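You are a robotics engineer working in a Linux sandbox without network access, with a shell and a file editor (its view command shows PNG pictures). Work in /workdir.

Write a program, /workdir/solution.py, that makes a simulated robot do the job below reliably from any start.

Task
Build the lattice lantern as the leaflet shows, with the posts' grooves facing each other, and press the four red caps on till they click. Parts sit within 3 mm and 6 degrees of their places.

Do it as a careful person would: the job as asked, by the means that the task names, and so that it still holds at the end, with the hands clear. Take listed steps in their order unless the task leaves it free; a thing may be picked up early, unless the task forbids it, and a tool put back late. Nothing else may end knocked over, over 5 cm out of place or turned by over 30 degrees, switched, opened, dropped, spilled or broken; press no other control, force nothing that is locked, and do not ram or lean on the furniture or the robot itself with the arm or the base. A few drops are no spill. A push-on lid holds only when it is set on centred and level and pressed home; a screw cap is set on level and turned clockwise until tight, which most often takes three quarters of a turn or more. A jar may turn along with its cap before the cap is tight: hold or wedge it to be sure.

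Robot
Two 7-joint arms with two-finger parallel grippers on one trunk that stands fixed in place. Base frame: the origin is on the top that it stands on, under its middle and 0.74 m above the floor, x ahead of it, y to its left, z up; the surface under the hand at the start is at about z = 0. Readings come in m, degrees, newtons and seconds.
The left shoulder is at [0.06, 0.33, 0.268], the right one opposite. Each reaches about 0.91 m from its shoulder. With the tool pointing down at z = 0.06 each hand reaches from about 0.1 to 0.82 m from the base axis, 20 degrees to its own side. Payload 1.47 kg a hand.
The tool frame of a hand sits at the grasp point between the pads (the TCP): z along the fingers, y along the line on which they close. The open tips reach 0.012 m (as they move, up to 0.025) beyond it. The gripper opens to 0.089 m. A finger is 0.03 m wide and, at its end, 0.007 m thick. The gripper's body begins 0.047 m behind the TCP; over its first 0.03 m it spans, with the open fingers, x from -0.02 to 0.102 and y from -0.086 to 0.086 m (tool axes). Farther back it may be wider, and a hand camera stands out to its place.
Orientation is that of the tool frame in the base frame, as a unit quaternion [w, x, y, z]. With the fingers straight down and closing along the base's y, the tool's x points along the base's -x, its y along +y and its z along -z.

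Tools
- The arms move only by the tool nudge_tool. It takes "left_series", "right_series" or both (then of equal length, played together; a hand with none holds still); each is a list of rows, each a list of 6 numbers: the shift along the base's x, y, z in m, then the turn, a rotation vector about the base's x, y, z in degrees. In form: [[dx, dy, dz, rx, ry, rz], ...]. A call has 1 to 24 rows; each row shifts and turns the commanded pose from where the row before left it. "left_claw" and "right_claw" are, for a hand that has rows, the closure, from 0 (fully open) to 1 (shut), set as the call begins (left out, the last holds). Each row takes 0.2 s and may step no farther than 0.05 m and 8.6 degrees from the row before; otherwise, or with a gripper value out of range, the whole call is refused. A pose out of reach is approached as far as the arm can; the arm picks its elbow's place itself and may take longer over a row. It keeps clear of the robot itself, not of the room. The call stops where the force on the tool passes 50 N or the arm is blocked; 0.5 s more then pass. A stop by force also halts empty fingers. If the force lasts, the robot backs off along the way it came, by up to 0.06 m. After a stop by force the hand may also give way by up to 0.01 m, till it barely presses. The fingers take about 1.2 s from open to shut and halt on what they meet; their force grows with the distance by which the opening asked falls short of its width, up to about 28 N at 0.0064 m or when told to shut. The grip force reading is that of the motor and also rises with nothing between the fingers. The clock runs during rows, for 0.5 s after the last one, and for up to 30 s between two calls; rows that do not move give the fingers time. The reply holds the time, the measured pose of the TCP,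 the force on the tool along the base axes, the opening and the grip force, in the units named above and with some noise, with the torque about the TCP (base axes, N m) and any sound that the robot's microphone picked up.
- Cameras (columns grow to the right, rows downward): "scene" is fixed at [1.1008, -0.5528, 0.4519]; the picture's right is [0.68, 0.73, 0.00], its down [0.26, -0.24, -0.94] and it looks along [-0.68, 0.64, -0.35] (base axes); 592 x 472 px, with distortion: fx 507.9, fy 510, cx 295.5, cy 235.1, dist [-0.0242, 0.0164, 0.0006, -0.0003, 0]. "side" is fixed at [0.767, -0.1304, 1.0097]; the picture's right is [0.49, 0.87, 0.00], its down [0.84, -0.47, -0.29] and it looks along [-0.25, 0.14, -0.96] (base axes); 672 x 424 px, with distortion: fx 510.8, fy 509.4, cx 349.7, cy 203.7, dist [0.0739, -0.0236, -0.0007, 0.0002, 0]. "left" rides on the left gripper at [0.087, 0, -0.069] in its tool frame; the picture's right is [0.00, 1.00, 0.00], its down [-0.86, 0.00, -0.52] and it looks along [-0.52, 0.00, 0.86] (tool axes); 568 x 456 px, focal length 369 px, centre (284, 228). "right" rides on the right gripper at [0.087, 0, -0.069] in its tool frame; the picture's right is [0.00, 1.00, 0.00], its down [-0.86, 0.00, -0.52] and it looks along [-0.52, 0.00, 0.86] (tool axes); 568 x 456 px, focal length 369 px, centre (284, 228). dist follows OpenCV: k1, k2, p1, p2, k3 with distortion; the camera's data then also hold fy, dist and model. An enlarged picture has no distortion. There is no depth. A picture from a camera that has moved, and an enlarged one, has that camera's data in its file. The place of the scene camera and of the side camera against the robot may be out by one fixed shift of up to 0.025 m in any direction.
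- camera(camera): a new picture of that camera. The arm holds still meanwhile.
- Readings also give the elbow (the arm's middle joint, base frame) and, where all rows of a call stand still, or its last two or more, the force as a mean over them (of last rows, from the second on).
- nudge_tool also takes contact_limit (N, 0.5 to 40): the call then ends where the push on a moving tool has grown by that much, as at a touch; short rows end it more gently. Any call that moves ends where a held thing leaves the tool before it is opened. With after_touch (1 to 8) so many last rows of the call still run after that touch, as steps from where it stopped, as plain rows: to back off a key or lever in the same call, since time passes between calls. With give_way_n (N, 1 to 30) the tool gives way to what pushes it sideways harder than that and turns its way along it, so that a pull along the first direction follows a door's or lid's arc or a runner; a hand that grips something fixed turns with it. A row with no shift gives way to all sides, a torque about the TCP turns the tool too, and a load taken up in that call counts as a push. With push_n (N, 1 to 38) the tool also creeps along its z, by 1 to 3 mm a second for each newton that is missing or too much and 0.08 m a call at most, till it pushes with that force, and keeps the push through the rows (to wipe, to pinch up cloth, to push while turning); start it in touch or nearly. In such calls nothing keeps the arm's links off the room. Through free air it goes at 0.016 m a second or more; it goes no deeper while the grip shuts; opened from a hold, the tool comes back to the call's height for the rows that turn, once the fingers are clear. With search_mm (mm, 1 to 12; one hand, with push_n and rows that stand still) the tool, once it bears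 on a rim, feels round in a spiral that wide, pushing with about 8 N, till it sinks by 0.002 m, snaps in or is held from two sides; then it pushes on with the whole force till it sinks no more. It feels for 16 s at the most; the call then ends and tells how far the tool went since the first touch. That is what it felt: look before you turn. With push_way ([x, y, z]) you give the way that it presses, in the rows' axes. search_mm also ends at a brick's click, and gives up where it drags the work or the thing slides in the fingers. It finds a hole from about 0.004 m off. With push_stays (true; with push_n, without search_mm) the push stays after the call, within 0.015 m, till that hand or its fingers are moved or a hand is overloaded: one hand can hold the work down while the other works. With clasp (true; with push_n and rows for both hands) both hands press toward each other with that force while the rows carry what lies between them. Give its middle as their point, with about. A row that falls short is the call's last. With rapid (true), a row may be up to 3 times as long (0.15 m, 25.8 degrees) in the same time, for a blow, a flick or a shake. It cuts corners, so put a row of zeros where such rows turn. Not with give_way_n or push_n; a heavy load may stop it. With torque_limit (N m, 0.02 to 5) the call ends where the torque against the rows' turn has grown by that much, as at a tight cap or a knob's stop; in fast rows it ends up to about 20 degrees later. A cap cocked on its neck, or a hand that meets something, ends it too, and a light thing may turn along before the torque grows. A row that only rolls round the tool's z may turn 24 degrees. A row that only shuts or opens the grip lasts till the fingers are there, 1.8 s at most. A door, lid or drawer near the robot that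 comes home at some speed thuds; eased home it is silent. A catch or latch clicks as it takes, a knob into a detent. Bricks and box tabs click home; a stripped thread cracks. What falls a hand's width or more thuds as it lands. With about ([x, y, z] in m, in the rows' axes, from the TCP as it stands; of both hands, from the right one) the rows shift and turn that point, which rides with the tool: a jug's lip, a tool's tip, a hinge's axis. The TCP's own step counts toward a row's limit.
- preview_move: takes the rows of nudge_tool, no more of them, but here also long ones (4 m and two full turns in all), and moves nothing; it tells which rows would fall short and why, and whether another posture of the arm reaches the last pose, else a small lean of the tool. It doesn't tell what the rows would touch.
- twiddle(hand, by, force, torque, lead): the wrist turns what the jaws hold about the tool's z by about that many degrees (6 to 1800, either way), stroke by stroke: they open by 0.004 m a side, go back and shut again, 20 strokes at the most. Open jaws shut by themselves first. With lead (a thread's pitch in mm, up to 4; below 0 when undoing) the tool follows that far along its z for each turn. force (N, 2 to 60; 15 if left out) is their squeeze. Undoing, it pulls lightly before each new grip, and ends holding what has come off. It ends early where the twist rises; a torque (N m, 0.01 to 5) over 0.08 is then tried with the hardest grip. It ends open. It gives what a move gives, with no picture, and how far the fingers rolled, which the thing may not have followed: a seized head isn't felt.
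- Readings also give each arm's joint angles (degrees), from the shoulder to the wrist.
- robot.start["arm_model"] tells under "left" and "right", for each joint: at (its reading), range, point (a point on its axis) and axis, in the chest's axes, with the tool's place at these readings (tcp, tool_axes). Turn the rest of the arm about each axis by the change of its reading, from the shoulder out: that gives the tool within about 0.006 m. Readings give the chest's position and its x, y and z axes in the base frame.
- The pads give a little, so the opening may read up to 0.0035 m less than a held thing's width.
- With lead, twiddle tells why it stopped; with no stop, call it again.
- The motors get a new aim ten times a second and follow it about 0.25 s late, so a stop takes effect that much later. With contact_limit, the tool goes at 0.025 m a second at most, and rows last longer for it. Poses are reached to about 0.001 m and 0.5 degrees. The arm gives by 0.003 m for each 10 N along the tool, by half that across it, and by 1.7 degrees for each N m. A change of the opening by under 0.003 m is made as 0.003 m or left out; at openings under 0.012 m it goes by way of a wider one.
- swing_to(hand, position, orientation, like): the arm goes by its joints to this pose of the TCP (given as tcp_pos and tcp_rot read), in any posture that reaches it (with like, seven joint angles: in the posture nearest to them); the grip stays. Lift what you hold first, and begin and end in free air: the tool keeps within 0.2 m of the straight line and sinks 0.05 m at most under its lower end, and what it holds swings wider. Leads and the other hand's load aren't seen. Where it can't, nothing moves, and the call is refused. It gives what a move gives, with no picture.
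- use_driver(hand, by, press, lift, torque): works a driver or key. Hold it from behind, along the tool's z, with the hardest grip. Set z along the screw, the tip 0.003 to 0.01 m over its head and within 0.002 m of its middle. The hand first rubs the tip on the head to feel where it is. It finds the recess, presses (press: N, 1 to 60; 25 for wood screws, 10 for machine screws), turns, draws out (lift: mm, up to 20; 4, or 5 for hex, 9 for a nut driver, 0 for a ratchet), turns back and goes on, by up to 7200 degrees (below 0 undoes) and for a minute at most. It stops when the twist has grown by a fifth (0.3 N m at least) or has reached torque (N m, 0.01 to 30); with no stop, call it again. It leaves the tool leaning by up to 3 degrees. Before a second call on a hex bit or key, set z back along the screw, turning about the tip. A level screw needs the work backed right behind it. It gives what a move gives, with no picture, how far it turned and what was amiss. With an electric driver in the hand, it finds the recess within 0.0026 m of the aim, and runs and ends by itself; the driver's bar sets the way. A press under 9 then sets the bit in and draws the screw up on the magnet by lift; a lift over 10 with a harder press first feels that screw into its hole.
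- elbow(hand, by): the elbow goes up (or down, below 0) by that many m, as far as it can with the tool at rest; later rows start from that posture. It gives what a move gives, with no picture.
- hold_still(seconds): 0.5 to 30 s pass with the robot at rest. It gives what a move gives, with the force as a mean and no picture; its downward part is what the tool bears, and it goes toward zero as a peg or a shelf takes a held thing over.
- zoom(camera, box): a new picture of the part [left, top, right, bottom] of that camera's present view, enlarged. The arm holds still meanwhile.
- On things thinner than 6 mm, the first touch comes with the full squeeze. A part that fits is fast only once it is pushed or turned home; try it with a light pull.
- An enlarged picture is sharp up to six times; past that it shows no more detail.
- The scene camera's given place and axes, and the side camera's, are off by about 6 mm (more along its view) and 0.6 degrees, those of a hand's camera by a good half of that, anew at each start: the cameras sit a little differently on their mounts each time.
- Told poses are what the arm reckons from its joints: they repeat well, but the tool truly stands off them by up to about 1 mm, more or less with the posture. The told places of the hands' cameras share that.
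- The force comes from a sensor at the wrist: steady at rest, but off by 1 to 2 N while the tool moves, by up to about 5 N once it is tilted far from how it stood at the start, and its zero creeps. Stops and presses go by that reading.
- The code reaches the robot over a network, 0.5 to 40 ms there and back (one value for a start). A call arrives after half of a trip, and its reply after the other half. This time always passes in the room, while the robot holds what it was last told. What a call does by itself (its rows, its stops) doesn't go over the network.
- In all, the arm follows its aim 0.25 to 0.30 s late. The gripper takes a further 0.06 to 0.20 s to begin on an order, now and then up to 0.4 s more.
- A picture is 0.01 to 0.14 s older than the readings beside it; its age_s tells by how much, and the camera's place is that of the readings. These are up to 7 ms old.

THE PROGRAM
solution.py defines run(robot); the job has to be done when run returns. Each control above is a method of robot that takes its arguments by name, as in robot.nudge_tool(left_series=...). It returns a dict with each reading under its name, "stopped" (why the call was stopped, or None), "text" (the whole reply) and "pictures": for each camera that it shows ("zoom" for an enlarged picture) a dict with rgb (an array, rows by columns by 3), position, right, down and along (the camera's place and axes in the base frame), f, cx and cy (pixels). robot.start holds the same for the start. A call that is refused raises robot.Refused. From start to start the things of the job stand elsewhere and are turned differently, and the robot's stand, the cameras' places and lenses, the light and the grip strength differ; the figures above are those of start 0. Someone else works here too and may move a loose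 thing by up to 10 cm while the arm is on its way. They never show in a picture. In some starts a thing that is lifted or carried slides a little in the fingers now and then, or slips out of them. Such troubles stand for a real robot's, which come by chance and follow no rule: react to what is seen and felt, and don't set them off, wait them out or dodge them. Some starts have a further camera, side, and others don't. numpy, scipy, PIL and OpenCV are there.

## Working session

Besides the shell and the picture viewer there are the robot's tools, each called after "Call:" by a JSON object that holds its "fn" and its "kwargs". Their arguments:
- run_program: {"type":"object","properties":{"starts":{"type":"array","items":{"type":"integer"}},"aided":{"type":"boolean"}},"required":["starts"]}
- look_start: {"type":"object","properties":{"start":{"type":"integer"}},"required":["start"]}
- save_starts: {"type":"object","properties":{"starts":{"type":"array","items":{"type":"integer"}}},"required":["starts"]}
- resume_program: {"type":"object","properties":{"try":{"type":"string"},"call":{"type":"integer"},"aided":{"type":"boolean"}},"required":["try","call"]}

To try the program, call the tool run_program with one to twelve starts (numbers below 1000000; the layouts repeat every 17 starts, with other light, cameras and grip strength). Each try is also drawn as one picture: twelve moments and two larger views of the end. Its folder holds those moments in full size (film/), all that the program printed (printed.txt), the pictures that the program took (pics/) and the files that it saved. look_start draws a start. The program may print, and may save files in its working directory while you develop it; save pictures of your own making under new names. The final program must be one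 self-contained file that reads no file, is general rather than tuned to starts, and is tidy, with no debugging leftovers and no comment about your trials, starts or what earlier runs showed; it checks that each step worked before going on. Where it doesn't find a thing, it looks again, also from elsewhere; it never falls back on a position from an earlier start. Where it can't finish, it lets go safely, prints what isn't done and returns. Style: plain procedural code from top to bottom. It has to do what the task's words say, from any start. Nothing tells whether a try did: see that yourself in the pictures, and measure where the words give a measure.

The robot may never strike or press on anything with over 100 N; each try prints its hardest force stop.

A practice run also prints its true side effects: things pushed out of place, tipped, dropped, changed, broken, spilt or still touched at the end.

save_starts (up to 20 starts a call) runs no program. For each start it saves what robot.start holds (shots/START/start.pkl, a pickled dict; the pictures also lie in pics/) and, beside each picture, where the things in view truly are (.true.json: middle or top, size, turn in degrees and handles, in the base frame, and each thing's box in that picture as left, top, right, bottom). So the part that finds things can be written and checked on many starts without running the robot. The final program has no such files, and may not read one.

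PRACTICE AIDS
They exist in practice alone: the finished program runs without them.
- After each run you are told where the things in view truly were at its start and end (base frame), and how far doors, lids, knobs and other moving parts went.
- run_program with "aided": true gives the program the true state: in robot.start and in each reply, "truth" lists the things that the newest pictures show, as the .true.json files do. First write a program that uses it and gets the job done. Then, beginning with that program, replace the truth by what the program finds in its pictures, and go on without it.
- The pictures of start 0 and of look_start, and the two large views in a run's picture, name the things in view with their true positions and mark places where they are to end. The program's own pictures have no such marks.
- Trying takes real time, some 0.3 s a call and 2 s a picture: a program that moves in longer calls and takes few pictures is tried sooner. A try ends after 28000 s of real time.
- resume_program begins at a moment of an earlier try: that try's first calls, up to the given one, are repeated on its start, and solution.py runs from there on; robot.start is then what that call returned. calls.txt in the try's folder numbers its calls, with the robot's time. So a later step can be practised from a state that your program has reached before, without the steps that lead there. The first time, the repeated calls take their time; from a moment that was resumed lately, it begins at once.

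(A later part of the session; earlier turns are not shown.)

```bash
cd /workdir && cat src/10_kin.py src/20_shapes.py src/30_fit.py
```

```text
# ---------------------------------------------------------------- poses (4 x 4 matrices, metres, degrees)

def unit(v):
    v = np.asarray(v, float)
    return v / np.maximum(np.linalg.norm(v, axis=-1, keepdims=True), 1e-12)


def shift(x=0.0, y=0.0, z=0.0):
    pose = np.eye(4)
    pose[:3, 3] = x, y, z
    return pose


def turn(axis, degrees):
    pose = np.eye(4)
    axis = np.eye(3)["xyz".index(axis)] if isinstance(axis, str) else unit(axis)
    pose[:3, :3] = Rotation.from_rotvec(axis * np.radians(degrees)).as_matrix()
    return pose


def twist(step):
    """The pose that shifts by step[:3] and turns by the rotation vector step[3:] (radians)."""
    pose = shift(*step[:3])
    pose[:3, :3] = Rotation.from_rotvec(step[3:]).as_matrix()
    return pose


def untwist(pose):
    return np.r_[pose[:3, 3], Rotation.from_matrix(pose[:3, :3]).as_rotvec()]


def carry(pose, points):
    return np.asarray(points, float) @ pose[:3, :3].T + pose[:3, 3]


def gap(a, b):
    """Distance and angle between two poses."""
    step = untwist(inv(a) @ b)
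    return norm(step[:3]), np.degrees(norm(step[3:]))


def heading(pose):
    return np.degrees(np.arctan2(pose[1, 0], pose[0, 0]))


def pointing(yaw, pitch=0.0):
    """Fingers down and the camera looking towards yaw; a pitch above 0 lifts the camera over the fingers."""
    return turn("z", yaw) @ turn("y", 180 + pitch)


# ---------------------------------------------------------------- the arms' kinematics

def chain(arm, joints):
    """For each row of joint angles: the motions of the seven links, then the tool's pose."""
    angles = np.radians(np.atleast_2d(joints))
    links = np.empty((len(angles), 8, 4, 4))
    pose = np.eye(4)
    for j, cross in enumerate(arm["cross"]):
        a = angles[:, j, None, None]
        pose = pose @ (np.eye(4) + np.sin(a) * cross + (1 - np.cos(a)) * (cross @ cross))
        links[:, j] = pose
    links[:, 7] = pose @ arm["tool"]
    return links


def screws(axis, point):
    cross = np.zeros((7, 4, 4))
    cross[:, :3, :3] = np.cross(np.eye(3), axis[:, None])
    cross[:, :3, 3] = np.cross(point, axis)
    return cross


def read_arm(start, hand):
    """The arm's model in the base frame, restated for all joints at zero and counted about +y and +z."""
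    told = start["arm_model"][hand]
    chest = shift(*start["chest position"])
    chest[:3, :3] = np.transpose(start["chest axes"])
    tcp = shift(*told["tcp"])
    tcp[:3, :3] = Rotation.from_matrix(np.transpose(told["tool_axes"])).as_matrix()
    point, axis = carry(chest, told["point"]), unit(told["axis"]) @ chest[:3, :3].T
    links = chain(dict(cross=screws(axis, point), tool=chest @ tcp), -np.array(told["at"]))[0]
    point = np.array([carry(links[j], point[j]) for j in range(7)])
    axis = np.einsum("jab,jb->ja", links[:7, :3, :3], axis)
    sign = np.sign(axis.sum(axis=1))
    axis *= sign[:, None]
    side = 1 if hand == "left" else -1
    return dict(sign=sign, range=np.sort(told["range"] * sign[:, None]), tool=links[7], point=point, axis=axis,
                cross=screws(axis, point), side=side, rest=REST * side ** np.arange(1, 8),
                balls=ARM_BALLS[:, 1:] * [1, side, 1] + point[0])


def first_guess(hand, poses, roll, wrist_side):
    """Elbow-up joint angles for each tool pose, with the upper arm rolled and the wrist bent to one side."""
    arm = ARMS[hand]
    wrist = poses[:, :3, 3] - 0.25 * poses[:, :3, 2] - arm["point"][0]
    joints = np.tile([0.0, 10, roll, 100, 0, 0, 0], (len(poses), 1))
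    joints[:, 0] = np.degrees(np.arctan2(wrist[:, 1], wrist[:, 0])) - 0.8 * roll
    rest = np.swapaxes(chain(arm, joints)[:, 3, :3, :3], 1, 2) @ poses[:, :3, :3] @ arm["tool"][:3, :3].T
    joints[:, 4] = np.degrees(np.arctan2(wrist_side * rest[:, 1, 2], wrist_side * rest[:, 0, 2]))
    joints[:, 5] = np.degrees(np.arccos(np.clip(rest[:, 2, 2], -1, 1))) * wrist_side
    joints[:, 6] = np.degrees(np.arctan2(wrist_side * rest[:, 2, 1], -wrist_side * rest[:, 2, 0]))
    return (solve_arm(hand, poses, joints)[0] + 180) % 360 - 180


def solve_arm(hand, poses, guess):
    """Joint angles near a guess for each tool pose, and the degrees left to the nearest limit (below 0: no reach)."""
    arm = ARMS[hand]
    poses = np.reshape(poses, (-1, 4, 4))
    joints = np.array(np.broadcast_to(guess, (len(poses), 7)), float)
    free = [0, 1, 3, 4, 5, 6]
    unsolved = np.arange(len(poses))
    for _ in range(16):
        links = chain(arm, joints[unsolved])
        reached, goal = links[:, 7], poses[unsolved]
        error = np.c_[goal[:, :3, 3] - reached[:, :3, 3],
                      0.3 * Rotation.from_matrix(goal[:, :3, :3] @ np.swapaxes(reached[:, :3, :3], 1, 2)).as_rotvec()]
        far = norm(error, axis=1) > 1e-4
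        unsolved, links, error = unsolved[far], links[far], error[far]
        if not len(unsolved):
            break
        axes = np.einsum("njab,jb->nja", links[:, :7, :3, :3], arm["axis"])
        points = np.einsum("njab,jb->nja", links[:, :7, :3, :3], arm["point"]) + links[:, :7, :3, 3]
        slopes = np.concatenate([np.cross(axes, links[:, 7:, :3, 3] - points), 0.3 * axes], axis=2)[:, free]
        step = np.linalg.solve(slopes @ np.swapaxes(slopes, 1, 2) + 1e-4 * np.eye(6), slopes @ error[..., None])[..., 0]
        step *= np.minimum(1, 0.35 / np.abs(step).max(axis=1, keepdims=True))
        joints[np.ix_(unsolved, free)] += np.degrees(step)
    spare = np.minimum(joints - arm["range"][:, 0], arm["range"][:, 1] - joints).min(axis=1) - 8
    spare = np.min([spare, joints[:, 1] + 60, joints[:, 3] - ELBOW_BENT, 160 - joints[:, 3],
                    np.abs(joints[:, 5]) - 12], axis=0)
    spare[unsolved] = -1
    return joints, spare


# ---------------------------------------------------------------- shapes of the parts (given in mm)

def square(hx, hy=None, x=0, y=0):
    return np.array([[1, 1], [-1, 1], [-1, -1], [1, -1]]) * [hx, hy or hx] + [x, y]


def disc(r, x=0, y=0):
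    a = np.arange(32) * np.pi / 16
    return np.c_[x + r * np.cos(a), y + r * np.sin(a)]


def loft(*levels):
    """Rings of corners (height, outline), from the bottom up."""
    return np.array([np.c_[ring, np.full(len(ring), z)] for z, ring in levels], float) / 1000


def prism(ring, bottom, top):
    return loft((bottom, ring), (top, ring))


def lathe(*profile):
    return loft(*[(z, disc(r)) for z, r in profile])


def edges(rings, skip=()):
    """Rows of (start, end, the two faces' normals); a clockwise outline is a hole. Skips the rings named."""
    ahead = np.roll(rings, -1, axis=1)
    sides = unit(np.cross(ahead[:-1] - rings[:-1], rings[1:] - rings[:-1]))
    up = np.broadcast_to([0.0, 0, 1], rings[:1].shape)
    faces = np.concatenate([-up, sides, up])
    level = np.stack([rings, ahead, faces[:-1], faces[1:]], axis=2)
    upright = np.stack([rings[:-1], rings[1:], np.roll(sides, 1, axis=1), sides], axis=2)
    return np.concatenate([np.delete(level, list(skip), axis=0), upright]).reshape(-1, 4, 3)


def rim(ring, bottom, top, level=1):
    """The edge of a hole's mouth: at its top (level 1) or bottom (0)."""
    return edges(prism(ring[::-1], bottom, top), skip=[1 - level])[:len(ring)]


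def hull(corners):
    """The planes (normal, offset) that bound a convex body."""
    return np.unique(ConvexHull(corners.reshape(-1, 3)).equations.round(6) + 0.0, axis=0)


def skin(rings, spacing):
    """Points all over a convex loft."""
    corners = rings.reshape(-1, 3)
    points = []
    for a, b, c in corners[ConvexHull(corners).simplices]:
        n = int(max(norm(b - a), norm(c - a), norm(c - b)) / spacing * 2) + 1
        i, j = np.triu_indices(n + 1)
        points.append(a + np.outer(i / n, b - a) + np.outer(1 - j / n, c - a))
    points = np.concatenate([corners] + points)
    return points[np.unique(np.round(points / spacing), axis=0, return_index=True)[1]]


def border(half, bottom, top):
    """Points round an upright rectangle that faces x."""
    corners = np.array([[0, half, bottom], [0, half, top], [0, -half, top], [0, -half, bottom]]) / 1000
    return np.linspace(corners, np.roll(corners, 1, axis=0), 12, endpoint=False).reshape(-1, 3)


def shape(bodies, lines=None, rounding=0.0, colour=None):
    """A part: convex bodies that hide and block things, and points along the edges that a camera sees."""
    lines = np.concatenate([edges(b) for b in bodies] if lines is None else lines)
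    length = norm(lines[:, 1] - lines[:, 0], axis=1)
    count = np.ceil(length / max(0.001, length.max() / 100)).astype(int)
    line = np.repeat(np.arange(len(lines)), count)
    part_way = np.concatenate([(np.arange(n) + 0.5) / n for n in count])
    corners = np.concatenate([b.reshape(-1, 3) for b in bodies])
    middle = (corners.min(axis=0) + corners.max(axis=0)) / 2
    return dict(point=lines[line, 0] + part_way[:, None] * (lines[line, 1] - lines[line, 0]),
                way=((lines[:, 1] - lines[:, 0]) / count[:, None])[line], faces=lines[line, 2:],
                sharp=np.einsum("ij,ij->i", lines[line, 2], lines[line, 3]) < 0.8,
                rounding=rounding / 1000, colour=colour, bodies=bodies, corners=corners, middle=middle,
                radius=norm(corners - middle, axis=1).max(),
                hulls=[hull(b[:, ::2] if b.shape[1] > 16 else b) for b in bodies],
                skin=np.concatenate([skin(b, max(0.004, length.max() / 30)) for b in bodies]))


def make_shapes():
    corners = square(54)
    base, peg = prism(square(76), 0, 26), lathe((26, 5), (32.8, 5), (34, 3.9))
    bars = [prism(square(*b), 0, 10) for b in ((76, 21, 0, 55), (76, 21, 0, -55), (21, 34, 55, 0), (21, 34, -55, 0))]
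    section = np.array([[10, 10], [3.7, 10], [3.7, 5], [-3.7, 5], [-3.7, 10], [-10, 10],
                        [-10, -10], [10, -10], [10, -3.7], [5, -3.7], [5, 3.7], [10, 3.7]])
    tenon = loft((-19, square(3.7)), (-16.5, square(5)), (0, square(5)))
    pin = lathe((118, 4), (136.5, 4), (139, 2.4))
    plan = np.array([[48.5, 3], [43.7, 3], [43.7, 6.4], [-43.7, 6.4], [-43.7, 3], [-48.5, 3]])
    bowl, foot = lathe((3, 19.8), (11.5, 25.4), (24, 25.4)), lathe((0, 19.8), (3, 19.8))
    wax, flame = lathe((0, 17.8), (1.5, 19), (30, 19), (31.7, 18.4), (32.7, 17.2), (33, 16)), lathe((33, 3.3), (37, 4.5), (49, 0.8))
    collar = lathe((0, 9.3), (1.8, 10.2), (13, 10.2), (15, 8.3))
    dome = lathe((15, 8.3), (18, 8.9), (21, 7.8), (25, 5.3), (27, 2.5), (27.5, 0.8))
    plug = loft((0, square(31.3)), (2.5, square(33.3)), (8, square(33.3)))
    hip = loft((8, square(39)), (12, square(39)), (23.2, square(11)))
    neck, knob = lathe((23.2, 7), (28, 7)), lathe((28, 7), (30, 10.4), (41.5, 10.4), (45, 6))
    board, lean = prism(square(1.5, 210, -1.5), 2, 315), turn("y", -28.7)
    SHAPES.update(
        base=shape([base, peg], [edges(base)] + [rim(square(5.2, 5.2, *c), 0, 26) for c in corners], 0.4, "oak"),
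        frame=shape(bars, [edges(prism(square(76), 0, 10)), rim(square(34), 0, 10), rim(square(34), 0, 10, 0)]
                    + [rim(disc(4.75, *c), 0, 10) for c in corners], 0.4, "oak"),
        post=shape([prism(square(10), 0, 118), tenon, pin],
                   [edges(prism(section, 0, 118)), edges(tenon, [1, 2]), edges(pin, [0, 1])], 0.4, "walnut"),
        panel=shape([prism(square(48.5, 3), 0, 97)], None, 0.5, "cherry"),
        rail=shape([prism(square(43.7, 6.4), 0, 20), prism(square(48.5, 3), 0, 20)],
                   [edges(prism(np.r_[plan, -plan], 0, 20))], 0.7, "maple"),
        cup=shape([bowl, foot], [edges(bowl, [0]), edges(foot, [1]), rim(disc(19.8), 0, 24)], 0.4, "red"),
        candle=shape([wax, flame], [edges(wax, [3, 4, 5]), edges(flame, [0, 1])], 0.0, "white"),
        cap=shape([collar, dome], [edges(collar, [2]), edges(dome, [0, 5]), rim(disc(4.5), 0, 9, 0)], 0.0, "red"),
        roof=shape([hip, plug, neck, knob], [edges(hip), edges(plug, [1, 2]), edges(knob, [0, 1, 2, 3])], 0.0, "walnut"),
        leaflet=shape([carry(lean, board)], [carry(lean, edges(board))], 0.0, "white"))
    SHAPES["leaflet"].update(inner=carry(lean, border(202, 10, 307)), beside=carry(lean, border(222, -12, 327)))
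    SHAPES["candle"].update(middle=np.array([0, 0, 0.0165]), radius=0.033)
    SHAPES["panel"].update(inner=carry(turn("z", 90), border(45.5, 3, 94)))
    up, side, lying = np.eye(4), turn("x", 90), turn("y", 90)
    rests = dict(base=[(up, 90, 0)], frame=[(up, 90, 0)], post=[(up, 1, 0), (lying, 360, 0.2)],
                 panel=[(turn("z", 90), 1, 0), (side, 90, 0.3)], rail=[(up, 180, 0), (side, 180, 0.05)],
                 cup=[(up, 1, 0), (side @ side, 1, 0.1), (lying, 360, 0.1)], candle=[(up, 1, 0), (lying, 360, 0.1)],
                 cap=[(lying, 360, 0), (up, 1, 0.1)], roof=[(up, 90, 0), (turn("y", 135), 360, 0.2)],
                 leaflet=[(up, 360, 0)])
    for kind, form in SHAPES.items():
        tilt, yaw = 1 if kind == "base" else 3 if kind in ("frame", "post", "panel") else 9, 18 if kind in ROUND else 4
        form.update(rests=rests[kind], doubt=(3, 3, 4, tilt, tilt, yaw) if kind != "leaflet" else (10, 10, 2, 1, 1, 3))
    SHAPES["groove"] = shape(SHAPES["post"]["bodies"], [edges(prism(section, 0, 118), [0])[[8, 9, 10, 20, 23]]], 0.4, "walnut")
    SHAPES["post rack"] = shape([prism(square(27, 16), 0, 23), prism(square(30, 39), 0, 4)])
    SHAPES["panel rack"] = shape([prism(square(15, 41), 0, 24), prism(square(24, 52), 0, 4)])


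def finger_tip(width):
    """How far the finger tips reach beyond the TCP at this opening."""
    return np.sqrt(0.0547 ** 2 - (width / 2 - 0.01) ** 2) - 0.0297


def hand_boxes(width):
    """The gripper at this opening as boxes (low corner, high corner) in the tool frame; the pads come first."""
    y, z = width / 2, finger_tip(width)
    sides = [([-0.016, y, z - 0.040], [0.016, y + 0.007, z]),
             ([-0.010, y, z - 0.040], [0.010, y + 0.0135, z - 0.009]),
             ([-0.014, y + 0.001, -0.050], [0.014, y + 0.022, z - 0.038]),
             ([-0.010, y + 0.001, -0.055], [0.010, y + 0.037, z - 0.050]),
             ([-0.008, 0.040, -0.090], [0.008, 0.054 + 0.74 * y, z - 0.060])]
    boxes = [box for low, high in sides
             for box in ((low, high), ([low[0], -high[1], low[2]], [high[0], -low[1], high[2]]))]
    return np.array(boxes + [([-0.029, -0.053, -0.085], [0.029, 0.053, -0.045]),
                             ([-0.039, -0.052, -0.190], [0.039, 0.052, -0.085]),
                             ([-0.058, -0.017, -0.120], [-0.030, 0.017, -0.075]),
                             ([0.071, -0.015, -0.098], [0.112, 0.015, -0.060]),
                             ([0.030, -0.006, -0.128], [0.090, 0.006, -0.085])])


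def box_corners(boxes):
    pick = np.array(list(np.ndindex(2, 2, 2)))
    return boxes[:, pick, np.arange(3)]


# ---------------------------------------------------------------- fitting a part's edges to pictures

def project(view, points):
    """Pixels (column, row) and depths of points."""
    local = (points - view["pose"][:3, 3]) @ view["pose"][:3, :3]
    depth = np.maximum(local[..., 2], 1e-3)
    return local[..., :2] / depth[..., None] * view["f"] + view["centre"], depth


def sample(image, pixels, outside=0):
    pixels = np.clip(pixels, -1e4, 1e4).astype(np.float32)
    flat = pixels.reshape(-1, 2)
    rows = np.pad(flat, ((0, -len(flat) % 1024), (0, 0))).reshape(-1, 1024, 2)
    values = cv2.remap(image, rows, None, cv2.INTER_LINEAR, borderValue=(outside,) * 4)
    return values.reshape((-1,) + image.shape[2:])[:len(flat)].reshape(pixels.shape[:-1] + image.shape[2:])


def hidden(eye, points, form, pose, margin):
    """Which points the body hides from the eye, when it is grown by margin."""
    eye, points = carry(inv(pose), eye), carry(inv(pose), points)
    ray = eye - points
    along = np.clip(np.einsum("ij,ij->i", form["middle"] - points, ray) / (ray ** 2).sum(axis=1), 0, 1)
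    near = np.flatnonzero(norm(points + along[:, None] * ray - form["middle"], axis=1) < form["radius"] + 0.002)
    result = np.zeros(len(points), bool)
    for planes in form["hulls"] if len(near) else []:
        slope = ray[near] @ planes[:, :3].T
        at = (margin - points[near] @ planes[:, :3].T - planes[:, 3]) / np.where(np.abs(slope) < 1e-9, 1e-9, slope)
        enter = np.where(slope <= -1e-9, at, 0).max(axis=1)
        result[near] |= np.maximum(enter, 0) < np.where(slope > -1e-9, at, 1).min(axis=1)
    return result


def visible_edges(view, items, others, most=400):
    """Evenly spread edge points that this view sees: places, outward normals in the picture, and which are outlines."""
    eye = view["pose"][:3, 3]
    found = []
    for number, (kind, pose) in enumerate(items):
        form = SHAPES[kind]
        sight = unit(carry(inv(pose), eye) - form["point"])
        front = np.einsum("ijk,ik->ij", form["faces"], sight) > 0
        outline = front[:, 0] != front[:, 1]
        use = outline | (form["sharp"] & front[:, 0])
        way, sight, outline, faces = form["way"][use], sight[use], outline[use], form["faces"][use]
        across = unit(np.cross(way, sight))
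        out = faces.sum(axis=1)
        across *= np.where(np.einsum("ij,ij->i", across, out) < 0, -1, 1)[:, None]
        inset = out / (1 + np.maximum(np.einsum("ij,ij->i", faces[:, 0], faces[:, 1]), 0))[:, None]
        points = form["point"][use] + form["rounding"] * (np.where(outline[:, None], across, unit(out)) - inset)
        turned = pose[:3, :3].T
        found.append(np.c_[carry(pose, points), way @ turned, across @ turned, outline, np.full(len(way), number),
                           carry(pose, form["point"][use])])
    found = np.concatenate(found)
    pixels, depth = project(view, found[:, :3])
    keep = (depth > 0.03) & (sample(view["clear"], pixels) > 0.99)
    found, pixels = found[keep], pixels[keep]
    way = project(view, found[:, :3] + found[:, 3:6])[0] - pixels
    run = np.cumsum(norm(way, axis=1))
    keep = np.diff(run // max(3.0, run[-1] / most), prepend=-1) > 0 if len(run) else []
    found, pixels, way = found[keep], pixels[keep], way[keep]
    keep = np.ones(len(found), bool)
    for kind, pose in items:
        keep &= ~hidden(eye, found[:, 11:], SHAPES[kind], pose, -0.00015)
    for kind, pose in others:
        keep &= ~hidden(eye, found[:, 11:] + 0.002 * unit(eye - found[:, 11:]), SHAPES[kind], pose, 0.0007)
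    found, pixels, way = found[keep], pixels[keep], unit(way[keep])
    normal = way[:, ::-1] * [1, -1]
    outward = project(view, found[:, :3] + 1e-4 * found[:, 6:9])[0] - pixels
    normal *= np.where(np.einsum("ij,ij->i", normal, outward) < 0, -1, 1)[:, None]
    return found[:, :3], pixels, normal, found[:, 9] > 0, found[:, 10].astype(int)


def edge_evidence(view, items, others, pivot, reach):
    """For each visible edge point: how it moves with the pose, and the colour steps found across it."""
    points, pixels, normal, outline, item = visible_edges(view, items, others)
    if not len(points):
        return None
    depth = project(view, points)[1]
    pull = np.c_[normal * view["f"], -np.einsum("ij,ij->i", normal, pixels - view["centre"])] / depth[:, None]
    pull = pull @ view["pose"][:3, :3].T @ pivot[:3, :3]
    slopes = np.c_[pull, np.cross(carry(inv(pivot), points), pull)]
    line = pixels[:, None] + np.arange(-reach - 2, reach + 3)[:, None] * normal[:, None]
    beside = normal[:, None, ::-1] * [1, -1]
    colours = sum(sample(view["image"], line + k * beside) for k in (-2, -1, 0, 1, 2)) / 5
    step = norm(colours[:, 2:] - colours[:, :-2], axis=2)
    before, here, after = step[:, :-2], step[:, 1:-1], step[:, 2:]
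    contrast = here / (colours[:, 2:-2].mean(axis=2) + 40)
    peak = (here > before) & (here >= after) & (contrast > 0.035) & (sample(view["clear"], line[:, 2:-2]) > 0.99)
    strength = peak * contrast / (contrast + 0.1)
    for number, (kind, _) in enumerate(items):
        mine = outline & (item == number)
        if mine.any():
            match = sample(likeness(view, SHAPES[kind]["colour"]), line[mine])
            strength[mine] *= 0.6 + 0.4 * (match[:, :-4] - match[:, 4:])
    strength[~outline] *= 0.7
    offset = np.arange(-reach, reach + 1) + 0.5 * (after - before) / np.maximum(2 * here - before - after, 1e-6) * peak
    return slopes, strength, offset, outline, depth / view["f"]


def gather_evidence(views, items, others, pivot, reach):
    found = [edge_evidence(view, items, others + view["held"], pivot, reach) for view in views]
    found = [f for f in found if f is not None]
    return [np.concatenate(column) for column in zip(*found)] if found else None


def search_step(slopes, strength, spread, offset, rng):
    """The step of the pose, within its spread, that lays most edge points on colour steps."""
    reach = strength.shape[1] // 2
    places = np.arange(-reach, reach + 1)
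    rows = np.arange(len(slopes)) * len(places) + reach
    best, scale = np.zeros((1, 6)), 1.0
    for _ in range(7):
        width = np.maximum(norm(slopes * spread, axis=1) * scale * 0.9, 1.5)
        ramp = places * 0.5 / width[:, None]
        smooth = np.maximum(np.maximum.accumulate(strength + ramp, axis=1) - ramp,
                            np.maximum.accumulate((strength - ramp)[:, ::-1], axis=1)[:, ::-1] + ramp)
        tries = np.r_[best, best[rng.integers(len(best), size=500)] + rng.normal(size=(500, 6)) * spread * scale]
        moved = np.rint(np.clip(tries @ slopes.T, -reach, reach)).astype(int)
        score = smooth.ravel()[moved + rows].mean(axis=1) - 0.004 * (((tries + offset) / spread) ** 2).sum(axis=1)
        best, scale = tries[np.argsort(-score)[:6]], scale * 0.6
    return best[0]


def fit(views, items, others, spread, pivot=None):
    """Moves the items (kind, pose) as one rigid thing, about a pivot, until their edges lie on the pictures' edges.

    spread is how far off they may be: three shifts in mm and three turns in degrees, in the pivot's axes.
    Returns the motion, the share of the outline that the pictures bear out, and the motion's information matrix.
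    """
    if pivot is None:
        pivot = shift(*np.mean([carry(pose, SHAPES[kind]["middle"]) for kind, pose in items], axis=0))
    spread = np.r_[np.array(spread[:3]) / 1000, np.radians(spread[3:])]
    rng = np.random.default_rng(0)
    state = np.eye(4)
    size = max(SHAPES[kind]["radius"] for kind, _ in items)
    scale = max(view["f"] / norm(view["pose"][:3, 3] - pivot[:3, 3]) for view in views)
    wide = int(np.clip(2.5 * scale * (spread[:3].max() + size * spread[3:].max()), 8, 90))
    for stage in range(5):
        motion = pivot @ state @ inv(pivot)
        evidence = gather_evidence(views, [(kind, motion @ pose) for kind, pose in items], others, pivot,
                                   (wide, max(wide // 2, 8), 5, 4, 4)[stage])
        if evidence is None or len(evidence[0]) < 12:
            return np.eye(4), 0.0, np.diag(spread ** -2.0)
        slopes, strength, offset, outline, pixel = evidence
        if stage < 2:
            some = slice(None, None, len(slopes) // 400 + 1)
            step = search_step(slopes[some], strength[some], spread * (1, 0.3)[stage], untwist(state) * (1, 0.3)[stage], rng)
        else:
            step, rows = np.zeros(6), np.arange(len(slopes))
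            for _ in range(4):
                slack = np.maximum(0.00025 / pixel, 1.0) * (1.6, 1.1, 0.8)[stage - 2]
                miss = offset - (slopes @ step)[:, None]
                weight = strength / (1 + (miss / slack[:, None]) ** 2) ** 2
                nearest = weight.argmax(axis=1)
                weight, miss = weight[rows, nearest], miss[rows, nearest]
                information = (slopes.T * weight) @ slopes + np.diag(spread ** -2.0)
                step += np.linalg.solve(information, slopes.T @ (weight * miss) - (untwist(state) + step) / spread ** 2)
        state = twist(step) @ state
    agreed = (weight > 0.04) & (np.abs(miss) < np.maximum(0.0005 / pixel, 1.2))
    return pivot @ state @ inv(pivot), (agreed & outline).sum() / (outline.sum() + 5), information
```

```bash
cd /workdir && cat src/35_detect.py src/40_room.py
```

```text
# ---------------------------------------------------------------- finding parts by colour

def tones(image):
    return np.log(cv2.GaussianBlur(image, (0, 0), 0.9) + 4) @ np.float32([[1, 0, 1 / 3], [-1, -1, 1 / 3], [0, 1, 1 / 3]])


def greenish(tone):
    return (tone[..., 0] < -0.1) & (np.abs(tone[..., 1]) < 0.12) & (tone[..., 2] > 3.6)


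def mat_tone(images):
    """The mat's colour in a camera's pictures; other colours are judged against it."""
    tone = np.concatenate([tones(np.float32(image))[::4, ::4].reshape(-1, 3) for image in images])
    return np.median(tone[greenish(tone)], axis=0)


def likeness(view, colour):
    """For each pixel, from 0 to 1, how much it looks like this colour."""
    if colour not in view:
        light, shade, tolerance = COLOURS[colour]
        scale = np.float32([1, 1, 0.07]) / tolerance
        off = (tones(view["image"]) - TONES[view["camera"]] - np.float32(light)) * scale
        way = np.float32(np.subtract(shade, light)) * scale
        off -= np.clip(off @ way / (way @ way), 0, 1)[..., None] * way
        view[colour] = 1 / (1 + np.einsum("ijk,ijk->ij", off, off) ** 3)
        if colour == "white":
            view[colour][(view["image"].min(axis=2) > 215) & (np.ptp(view["image"], axis=2) < 25)] = 1
    return view[colour]


def ground(points, margin=0.0):
    """The height of the mat, grown by margin, or of the table under points."""
    local = (points[..., :2] - ROOM["mat"][:2, 3]) @ ROOM["mat"][:2, :2]
    return MAT_TOP * (np.abs(local) < MAT_HALF + margin).all(axis=-1)


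def grid(centre, half, cell):
    """Points on the table, in rows along x, that cover a rectangle about a pose."""
    x, y = np.meshgrid(np.arange(-half[0], half[0], cell), np.arange(-half[1], half[1], cell), indexing="ij")
    return carry(centre, np.stack([x, y, 0 * x], axis=2)) * [1, 1, 0]


def find_mat(views, near, doubt, yaws):
    """The mat's pose (its y along the long side), looked for within doubt of a pose and at these turns from it."""
    cell = doubt / 30
    size = tuple(np.rint(2 * MAT_HALF[::-1] / cell).astype(int))
    greens = [np.float32(greenish(tones(view["image"]))) * view["clear"] for view in views]
    best = (0, None)
    for yaw in yaws:
        points = grid(near @ turn("z", yaw), MAT_HALF + doubt, cell) + [0, 0, MAT_TOP]
        seen = np.max([sample(green, project(view, points)[0]) for view, green in zip(views, greens)], axis=0)
        score = cv2.blur(seen, size, borderType=cv2.BORDER_CONSTANT)
        score -= 0.5 * cv2.blur(seen, (size[0] + 4, size[1] + 4), borderType=cv2.BORDER_CONSTANT)
        if score.max() > best[0]:
            middle = points[score > score.max() - 1e-4].mean(axis=0)
            best = (score.max(), shift(*middle[:2]) @ turn("z", heading(near) + yaw))
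    return best[1] if best[0] > 0.08 else None


def outside(kind, points):
    """About how far points (in the part's frame) lie outside the part; below 0 inside it."""
    return np.min([(points @ planes[:, :3].T + planes[:, 3]).max(axis=-1) for planes in SHAPES[kind]["hulls"]], axis=0)


def resting(kind, tilt):
    """The part turned by tilt and set down with its middle over the origin."""
    middle, low = carry(tilt, SHAPES[kind]["middle"]), carry(tilt, SHAPES[kind]["corners"])[:, 2].min()
    return shift(-middle[0], -middle[1], -low) @ tilt


def probes(kind, up):
    """Points just inside a part, and points just beside it when its direction up is upright."""
    form, rng = SHAPES[kind], np.random.default_rng(0)
    points = rng.choice(form["skin"], 3000) + rng.normal(size=(3000, 3)) * max(0.004, form["radius"] / 30)
    shaded = hidden(10 * up, points, form, np.eye(4), 0.003) | hidden(-10 * up, points, form, np.eye(4), 0.003)
    return form.get("inner", points[outside(kind, points) < -0.0012][:48]), form.get("beside", points[~shaded][:48])


def occupancy(views, colour, points, free):
    """From 0 to 1, how far the views that see these points agree that the colour is there."""
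    total, count, least = np.zeros((3,) + points.shape[:-1], np.float32)
    for view, clear in zip(views, free):
        pixels = project(view, points)[0]
        match, clear = sample(likeness(view, colour), pixels), sample(clear, pixels)
        total, count, least = total + match * clear, count + clear, np.maximum(least, (1 - match) * clear)
    return np.where(count > 0.5, (total / np.maximum(count, 0.5) + 1 - least) / 2, 0.25).astype(np.float32)


def silhouette(view, items):
    mask = np.zeros(view["clear"].shape, np.uint8)
    for kind, pose in items:
        for body in SHAPES[kind]["bodies"]:
            pixels, depth = project(view, carry(pose, body.reshape(-1, 3)))
            if depth.min() > 0.01:
                cv2.fillConvexPoly(mask, cv2.convexHull(np.rint(pixels).astype(np.int32)), 1)
    return mask


def openings(views, kind, others, height=0.0):
    """For each view, the pixels left free by the fingers, by other parts of this one's colour and by higher ones."""
    others = [(k, pose) for k, pose in others if SHAPES[k]["colour"] == SHAPES[kind]["colour"]
              or (k != "leaflet" and carry(pose, SHAPES[k]["middle"])[2] > max(0.055, height + 0.02))]
    return [view["clear"] * (1 - cv2.dilate(silhouette(view, others + view["held"]), np.ones((3, 3), np.uint8)))
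            for view in views]


def colour_score(views, kind, pose, free):
    """How much of the part's colour the views show within its outline, less half of that just around it."""
    sums = np.zeros((2, 2))
    for view, clear in zip(views, free):
        inner = silhouette(view, [(kind, pose)])
        around = cv2.dilate(inner, np.ones((11, 11), np.uint8)) - cv2.dilate(inner, np.ones((5, 5), np.uint8))
        for row, mask in zip(sums, (inner, around)):
            row += cv2.mean(likeness(view, SHAPES[kind]["colour"]) * clear, mask)[0] * mask.sum(), np.vdot(mask, clear)
    return np.dot(sums[:, 0] / (sums[:, 1] + 20), [1, -0.5])


def candidates(views, kind, free, centre, half, most):
    """Rough poses of a part at rest within a rectangle: the best for each way that it can lie, and how odd that is."""
    cell = max(0.002, SHAPES[kind]["radius"] / 35)
    points = grid(centre, np.add(half, SHAPES[kind]["radius"]), cell)
    points[..., 2] = ground(points, 0.006)
    rows, columns = points.shape[:2]
    pad = int(SHAPES[kind]["radius"] / cell) + 10
    layers, found = {}, []
    for tilt, yaws, oddness in SHAPES[kind]["rests"]:
        rest = resting(kind, tilt)
        inner, beside = probes(kind, rest[2, :3])
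        weights = np.r_[np.full(len(inner), 1 / len(inner)), np.full(len(beside), -0.7 / len(beside))]
        yaws = np.arange(0, yaws, np.clip(0.25 / SHAPES[kind]["radius"], 4, 15))
        scores = np.zeros((len(yaws), rows, columns), np.float32)
        for score, yaw in zip(scores, yaws):
            for weight, (x, y, z) in zip(weights, carry(turn("z", yaw) @ rest, np.r_[inner, beside])):
                level, i, j = round(z / 0.008), round(x / cell) + pad, round(y / cell) + pad
                if level not in layers:
                    raised = points + [0, 0, level * 0.008]
                    layers[level] = np.pad(occupancy(views, SHAPES[kind]["colour"], raised, free), pad)
                score += np.float32(weight) * layers[level][i:i + rows, j:j + columns]
        best = scores.max(axis=0)
        peaks = np.argwhere((best > 0.3) & (best >= cv2.dilate(best, np.ones((11, 11), np.uint8))))
        for i, j in sorted(peaks, key=lambda peak: -best[tuple(peak)])[:most]:
            yaw = heading(centre) + yaws[scores[:, i, j].argmax()]
            both_ways = abs(rest[2, 2]) < 0.1 and kind in ROUND + ("post",)
            found += [(shift(*points[i, j]) @ turn("z", yaw + flip) @ rest, oddness) for flip in (0, 180)[:1 + both_ways]]
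    return found


def spots_of(views, kind, free, centre, half, most):
    """The places within a box where most of the part's colour is gathered."""
    cell = max(0.004, SHAPES[kind]["radius"] / 12)
    heights = centre[2, 3] + np.arange(-half[2], half[2], cell)
    points = grid(centre, half, cell)[:, :, None] + heights[:, None] * [0, 0, 1]
    filled = np.float32(occupancy(views, SHAPES[kind]["colour"], points, free) > 0.6)
    size = int(1.4 * SHAPES[kind]["radius"] / cell) + 1
    inner, outer = (uniform_filter(filled, (side, side, 3), mode="constant") for side in (size, 2 * size))
    peaks = (inner - outer > 0.02) & (inner - outer >= maximum_filter(inner - outer, size))
    return points[peaks][np.argsort((outer - inner)[peaks])[:most]]


def tumbled(views, kind, others, centre, half, most):
    """Rough poses of a part that may lie at any slant, and on other things, within a box."""
    form, rng, found, low = SHAPES[kind], np.random.default_rng(0), [], centre[2, 3] - half[2]
    free = openings(views, kind, [(k, pose) for k, pose in others if carry(pose, SHAPES[k]["middle"])[2] > low - 0.04], low)
    for spot, (tilt, _, _) in product(spots_of(views, kind, free, centre, half, most), form["rests"]):
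        inner, beside = probes(kind, tilt[2, :3])
        points = carry(tilt, np.r_[inner, beside] - form["middle"])
        weights = np.r_[np.full(len(inner), 1 / len(inner)), np.full(len(beside), -0.5 / len(beside))]
        places, turns = np.tile(spot, (480, 1)), Rotation.from_rotvec(np.outer(np.arange(480) * np.pi / 240, [0, 0, 1]))
        for scale in 0.72 ** np.arange(10):
            places = places + rng.normal(size=(480, 3)) * scale * form["radius"] / 4
            turns = Rotation.from_rotvec(rng.normal(size=(480, 3)) * scale * 0.4) * turns
            score = occupancy(views, form["colour"], places[:, None] + points @ turns.inv().as_matrix(), free) @ weights
            best = np.tile(np.argsort(-score)[:12], 40)
            places, turns = places[best], turns[best]
        found += [twist(np.r_[places[0], turns[0].as_rotvec()]) @ turn("z", flip) @ tilt @ shift(*-form["middle"])
                  for flip in (0, 180)[:1 + (kind in ROUND + ("post",))]]
    return found


def overlap(a, b):
    """The share of item a that lies inside item b, or close to it if they have the same colour."""
    margin = 0.0025 if SHAPES[a[0]]["colour"] == SHAPES[b[0]]["colour"] else -0.001
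    return np.mean(outside(b[0], carry(inv(b[1]) @ a[1], SHAPES[a[0]]["skin"][::5])) < margin)


def turn_grooves(views, pose, others):
    """The post's pose, turned so that its two grooves lie on the sides where the views show their edges."""
    scores = np.zeros(4)
    for side in range(4):
        evidence = gather_evidence(views, [("groove", pose @ turn("z", 90 * side))], others, pose, 4)
        if evidence:
            _, strength, offset, _, pixel = evidence
            strength = (strength * (np.abs(offset) < np.maximum(0.0005 / pixel, 1)[:, None])).max(axis=1)
            scores[side] = (strength - 0.3).sum() / (len(strength) + 15)
    dbg("   grooves", (scores * 100).round())  #DBG
    return pose @ turn("z", 90 * np.argmax(scores + np.roll(scores, -1)))


def cost_of(choice):
    return choice["cost"]


def scored_fits(views, kind, others, tries, pivot=None):
    """Fits a part from each (pose, spread, handicap). Returns the fits, the best first."""
    heights = [carry(pose, SHAPES[kind]["middle"])[2] for pose, _, _ in tries]
    free, fitted = openings(views, kind, others, min(heights, default=0)), []
    for pose, spread, handicap in tries:
        motion, support, _ = fit(views, [(kind, pose)], others, spread, pivot)
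        fitted.append(dict(cost=2 + handicap - support - colour_score(views, kind, motion @ pose, free),
                           pose=motion @ pose, support=support, handicap=handicap))
    return sorted(fitted, key=cost_of)


def distinct(kind, fitted, others, limit):
    """The poses of the fits up to this cost, the best first, but for those that lie inside another thing."""
    poses, rivals = [], [item for item in others if item[0] not in (kind + " rack", STEPS.get(kind, {}).get("host"))]
    for entry in sorted(fitted, key=cost_of):
        item = (kind, entry["pose"])
        if entry["cost"] < limit and all(overlap(item, rival) < 0.2 for rival in rivals + [(kind, p) for p in poses]):
            poses.append(entry["pose"])
    return poses


def find(views, kind, count, others, centre, half, guesses=(), boxes=()):
    """The poses of up to count parts of this kind that the views show within a rectangle, besides the others.

    If too few of them stand or lie plainly, they are also looked for at a slant, within each box (centre, half).
    """
    starts = [*guesses, *candidates(views, kind, openings(views, kind, others), centre, half, 2 * count + 2)]
    fitted = scored_fits(views, kind, others, [(pose, SHAPES[kind]["doubt"], oddness) for pose, oddness in starts])
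    if kind in STEPS:
        poor = [entry for entry in fitted[:2 * count + 1] if 0.4 < entry["cost"] < 1.5]
        fitted += scored_fits(views, kind, others, [(entry["pose"], LEANING, entry["handicap"] + 0.1) for entry in poor])
    for box in boxes:
        sure = [(kind, pose) for pose in distinct(kind, fitted, others, SURE)]
        if len(sure) < count:
            for pose in tumbled(views, kind, others + sure, *box, count - len(sure) + 3):
                fitted += scored_fits(views, kind, others, [(pose, spread, 0.1) for spread in (SHAPES[kind]["doubt"], LEANING)])
    dbg('   scores', kind, [(round(2 - float(f["cost"]), 2), round(f["handicap"], 2)) for f in sorted(fitted, key=cost_of)[:count + 3]])  #DBG
    poses = distinct(kind, fitted, others, LIKELY)[:count]
    return [turn_grooves(views, pose, others) if kind == "post" else pose for pose in poses]


# ---------------------------------------------------------------- keeping clear of things

def tool(hand):
    w, x, y, z = NOW[hand + "_tcp_rot"]
    pose = shift(*NOW[hand + "_tcp_pos"])
    pose[:3, :3] = Rotation.from_quat([x, y, z, w]).as_matrix()
    return pose


def joints_now(hand):
    return NOW[hand + "_joint angles"] * ARMS[hand]["sign"]


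def other(hand):
    return HANDS[hand == "left"]


def standing(*but):
    """Kind and pose of each known thing that is not in a hand, but for the parts named."""
    left_out = [*but, *(ARMS[hand]["held"] for hand in HANDS)]
    return [(part["kind"], part["pose"]) for part in PARTS if all(part is not p for p in left_out)]


def arm_balls(hand, joints):
    """For each row of joint angles, the middles of balls that cover the arm from the shoulder to the wrist."""
    links = chain(ARMS[hand], joints)[:, ARM_BALLS[:, 0].astype(int)]
    return np.einsum("nkab,kb->nka", links[..., :3, :3], ARMS[hand]["balls"]) + links[..., :3, 3]


def map_room(hand, *but, parked=False):
    """Gathers points on all that this hand and its arm must keep clear of, with the other arm as it is or parked."""
    idle = other(hand)
    joints = ARMS[idle]["rest"] if parked else joints_now(idle)
    column = [np.r_[place, z] for place in ((0.02, 0), ARMS[idle]["point"][0, :2]) for z in np.arange(0, 0.3, 0.05)]
    mast = [[0.02, 0, z] for z in np.arange(0.3, 0.9, 0.05)]
    balls = np.r_[arm_balls(idle, joints)[0], column, mast]
    ball = BALL * unit([way for way in np.array(list(np.ndindex(3, 3, 3))) - 1 if way.any()])
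    gripper = carry(chain(ARMS[idle], joints)[0, 7], box_corners(hand_boxes(FULL_OPENING)))
    ROOM["cloud"] = np.concatenate([carry(pose, SHAPES[kind]["skin"]) for kind, pose in standing(*but)]
                                   + [(balls[:, None] + ball).reshape(-1, 3), gripper.reshape(-1, 3)])
    ROOM["tree"] = KDTree(ROOM["cloud"])


def arm_room(hand, joints):
    """For each row of joint angles, how far the arm stays from things, the table, the walls and its own hand."""
    balls = arm_balls(hand, joints)
    room = ROOM["tree"].query(balls, distance_upper_bound=BALL + 0.04)[0] - BALL
    room = np.minimum(room, balls[..., 2] - BALL - MAT_TOP - 0.01)
    local = carry(inv(ROOM["mat"]), balls)
    room = np.minimum(room, np.minimum(WALLS[0] + local[..., 0], WALLS[1] - local[..., 1]) - BALL).min(axis=1)
    poses = chain(ARMS[hand], joints)[:, 7]
    room = np.minimum(room, norm(poses[:, :2, 3] - ARMS[hand]["point"][0, :2], axis=1) - 0.17)
    if not any(part["kind"] == "leaflet" for part in PARTS):
        room = np.minimum(room, 0.075 - balls[:, 0, 0])
    return room


def box_room(pose, boxes):
    """How far these boxes stay from things, up to 0.03."""
    points = (ROOM["cloud"] - pose[:3, 3]) @ pose[:3, :3]
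    points = points[((points > boxes[:, 0].min(axis=0) - 0.03) & (points < boxes[:, 1].max(axis=0) + 0.03)).all(axis=1)]
    beyond = np.maximum(np.maximum(boxes[:, 0, None] - points, points - boxes[:, 1, None]), 0)
    return np.sqrt(np.einsum("ijk,ijk->ij", beyond, beyond).min(initial=0.03 ** 2))


def floor_room(pose, boxes):
    """How far these boxes stay above the table, the mat and whatever may lie on them unseen."""
    corners = carry(pose, box_corners(boxes))
    return (corners[..., 2] - np.maximum(ground(corners, 0.002), ROOM["unknown up to"])).min()


def part_boxes(kind):
    return np.array([[body.min(axis=(0, 1)), body.max(axis=(0, 1))] for body in SHAPES[kind]["bodies"]])


def hand_room(hand, pose):
    """How far the hand as it is now, and what it holds, would stay from things at this pose."""
    arm, things = ARMS[hand], [(pose, hand_boxes(NOW[hand + "_width"]))]
    if arm["held"]:
        things += [(shift(z=-sag) @ pose @ arm["hold"], part_boxes(arm["held"]["kind"])) for sag in (0, SAG)]
    rooms = [min(box_room(*thing), floor_room(*thing)) for thing in things]
    return min(*rooms[:2], max(rooms[-1], 0) + 0.008)


def postures(hand, *poses):
    """Finds postures with the arm clear for each of the first poses, and from there for the further ones beside it.

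    Returns how awkward each of them is (inf: none was found), and the joint angles for each list of poses.
    """
    arm, poses = ARMS[hand], np.reshape(poses, (len(poses), -1, 4, 4))
    best, cost = np.zeros(poses.shape[:2] + (7,)), np.full(poses.shape[1], np.inf)
    near = (norm(poses[..., :3, 3] - 0.25 * poses[..., :3, 2] - arm["point"][0], axis=2) < 0.76).all(axis=0)
    for roll, wrist_side in ((0, 1), (30, 1), (0, -1), (-30, 1), (60, 1), (30, -1), (-30, -1)):
        found, awkward = best.copy(), np.where(near & (cost > 0.5), abs(roll) / 200 + 0.3 * (wrist_side < 0), np.inf)
        for number, goals in enumerate(poses):
            live = np.flatnonzero(awkward < cost)
            if len(live):
                start = found[0, live] if number else first_guess(hand, goals[live], roll * arm["side"], wrist_side)
                joints, spare = solve_arm(hand, goals[live], start)
                room = np.where((spare > 0) & (np.abs(joints - start).max(axis=1) < 55), arm_room(hand, joints), 0)
                tight = np.maximum(1 - spare / 20, 0) + np.maximum(1 - room / 0.03, 0) + (joints[:, 4] / 240) ** 2
                found[number, live] = joints
                awkward[live] += np.where(room > 0.01, 0.7 * tight, np.inf)
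        better = awkward < cost
        best[:, better], cost[better] = found[:, better], awkward[better]
    return cost, best


def way_clear(hand, start, end):
    """Whether the arm can swing by its joints from one posture to another."""
    count = int(np.abs(end - start).max() / 3) + 3
    joints = np.linspace(start, end, count)
    poses = chain(ARMS[hand], joints)[:, 7]
    arm = arm_room(hand, joints)
    if arm.min() < min(0.008, arm[0] - 0.003, arm[-1] - 0.003):
        return False
    need = min(0.02, 0.8 * hand_room(hand, poses[0]), 0.8 * hand_room(hand, poses[-1]))
    return need > 0.003 and all(hand_room(hand, poses[i]) > need
                                for i in sorted(range(1, count - 1), key=lambda i: abs(i - count / 2)))


def lifted(hand, joints):
    """The same posture with the hand higher: raised straight, or swung up by the shoulder and the elbow."""
    raised, spare = solve_arm(hand, [shift(z=z) @ chain(ARMS[hand], joints)[0, 7] for z in (0.06, 0.12)], joints)
    shoulder = np.minimum([12, 28, 45], max(joints[1] + 40, 0))
    return [*raised[spare > 0], *(joints - [0, up, 0, all_up - up, 0, 0, 0] for all_up, up in zip((12, 28, 45), shoulder))]


def route(hand, start, end):
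    """The postures to swing through to the end one, or None. Ways grow from both ends until two of them meet."""
    arm, rng = ARMS[hand], np.random.default_rng(0)
    if way_clear(hand, start, end):
        return [end]
    ways, plain = ([[start]], [[end]]), [lifted(hand, joints) + [arm["rest"]] for joints in (start, end)]
    for side in (0, 1) * 100:
        way = ways[side][0 if plain[side] else rng.integers(len(ways[side]))]
        stop = plain[side].pop(0) if plain[side] else way[-1] + rng.normal(size=7) * [15, 12, 0, 12, 10, 15, 15]
        pose = chain(arm, stop)[0, 7]
        if (solve_arm(hand, pose, stop)[1][0] > -5 and hand_room(hand, pose) > 0.012 and arm_room(hand, stop)[0] > 0.01
                and way_clear(hand, way[-1], stop)):
            ways[side].append(way + [stop])
            for meeting in ways[1 - side][:8]:
                if way_clear(hand, stop, meeting[-1]):
                    first, second = (way + [stop], meeting)[::1 - 2 * side]
                    return first[1:] + second[::-1]
    return None
```

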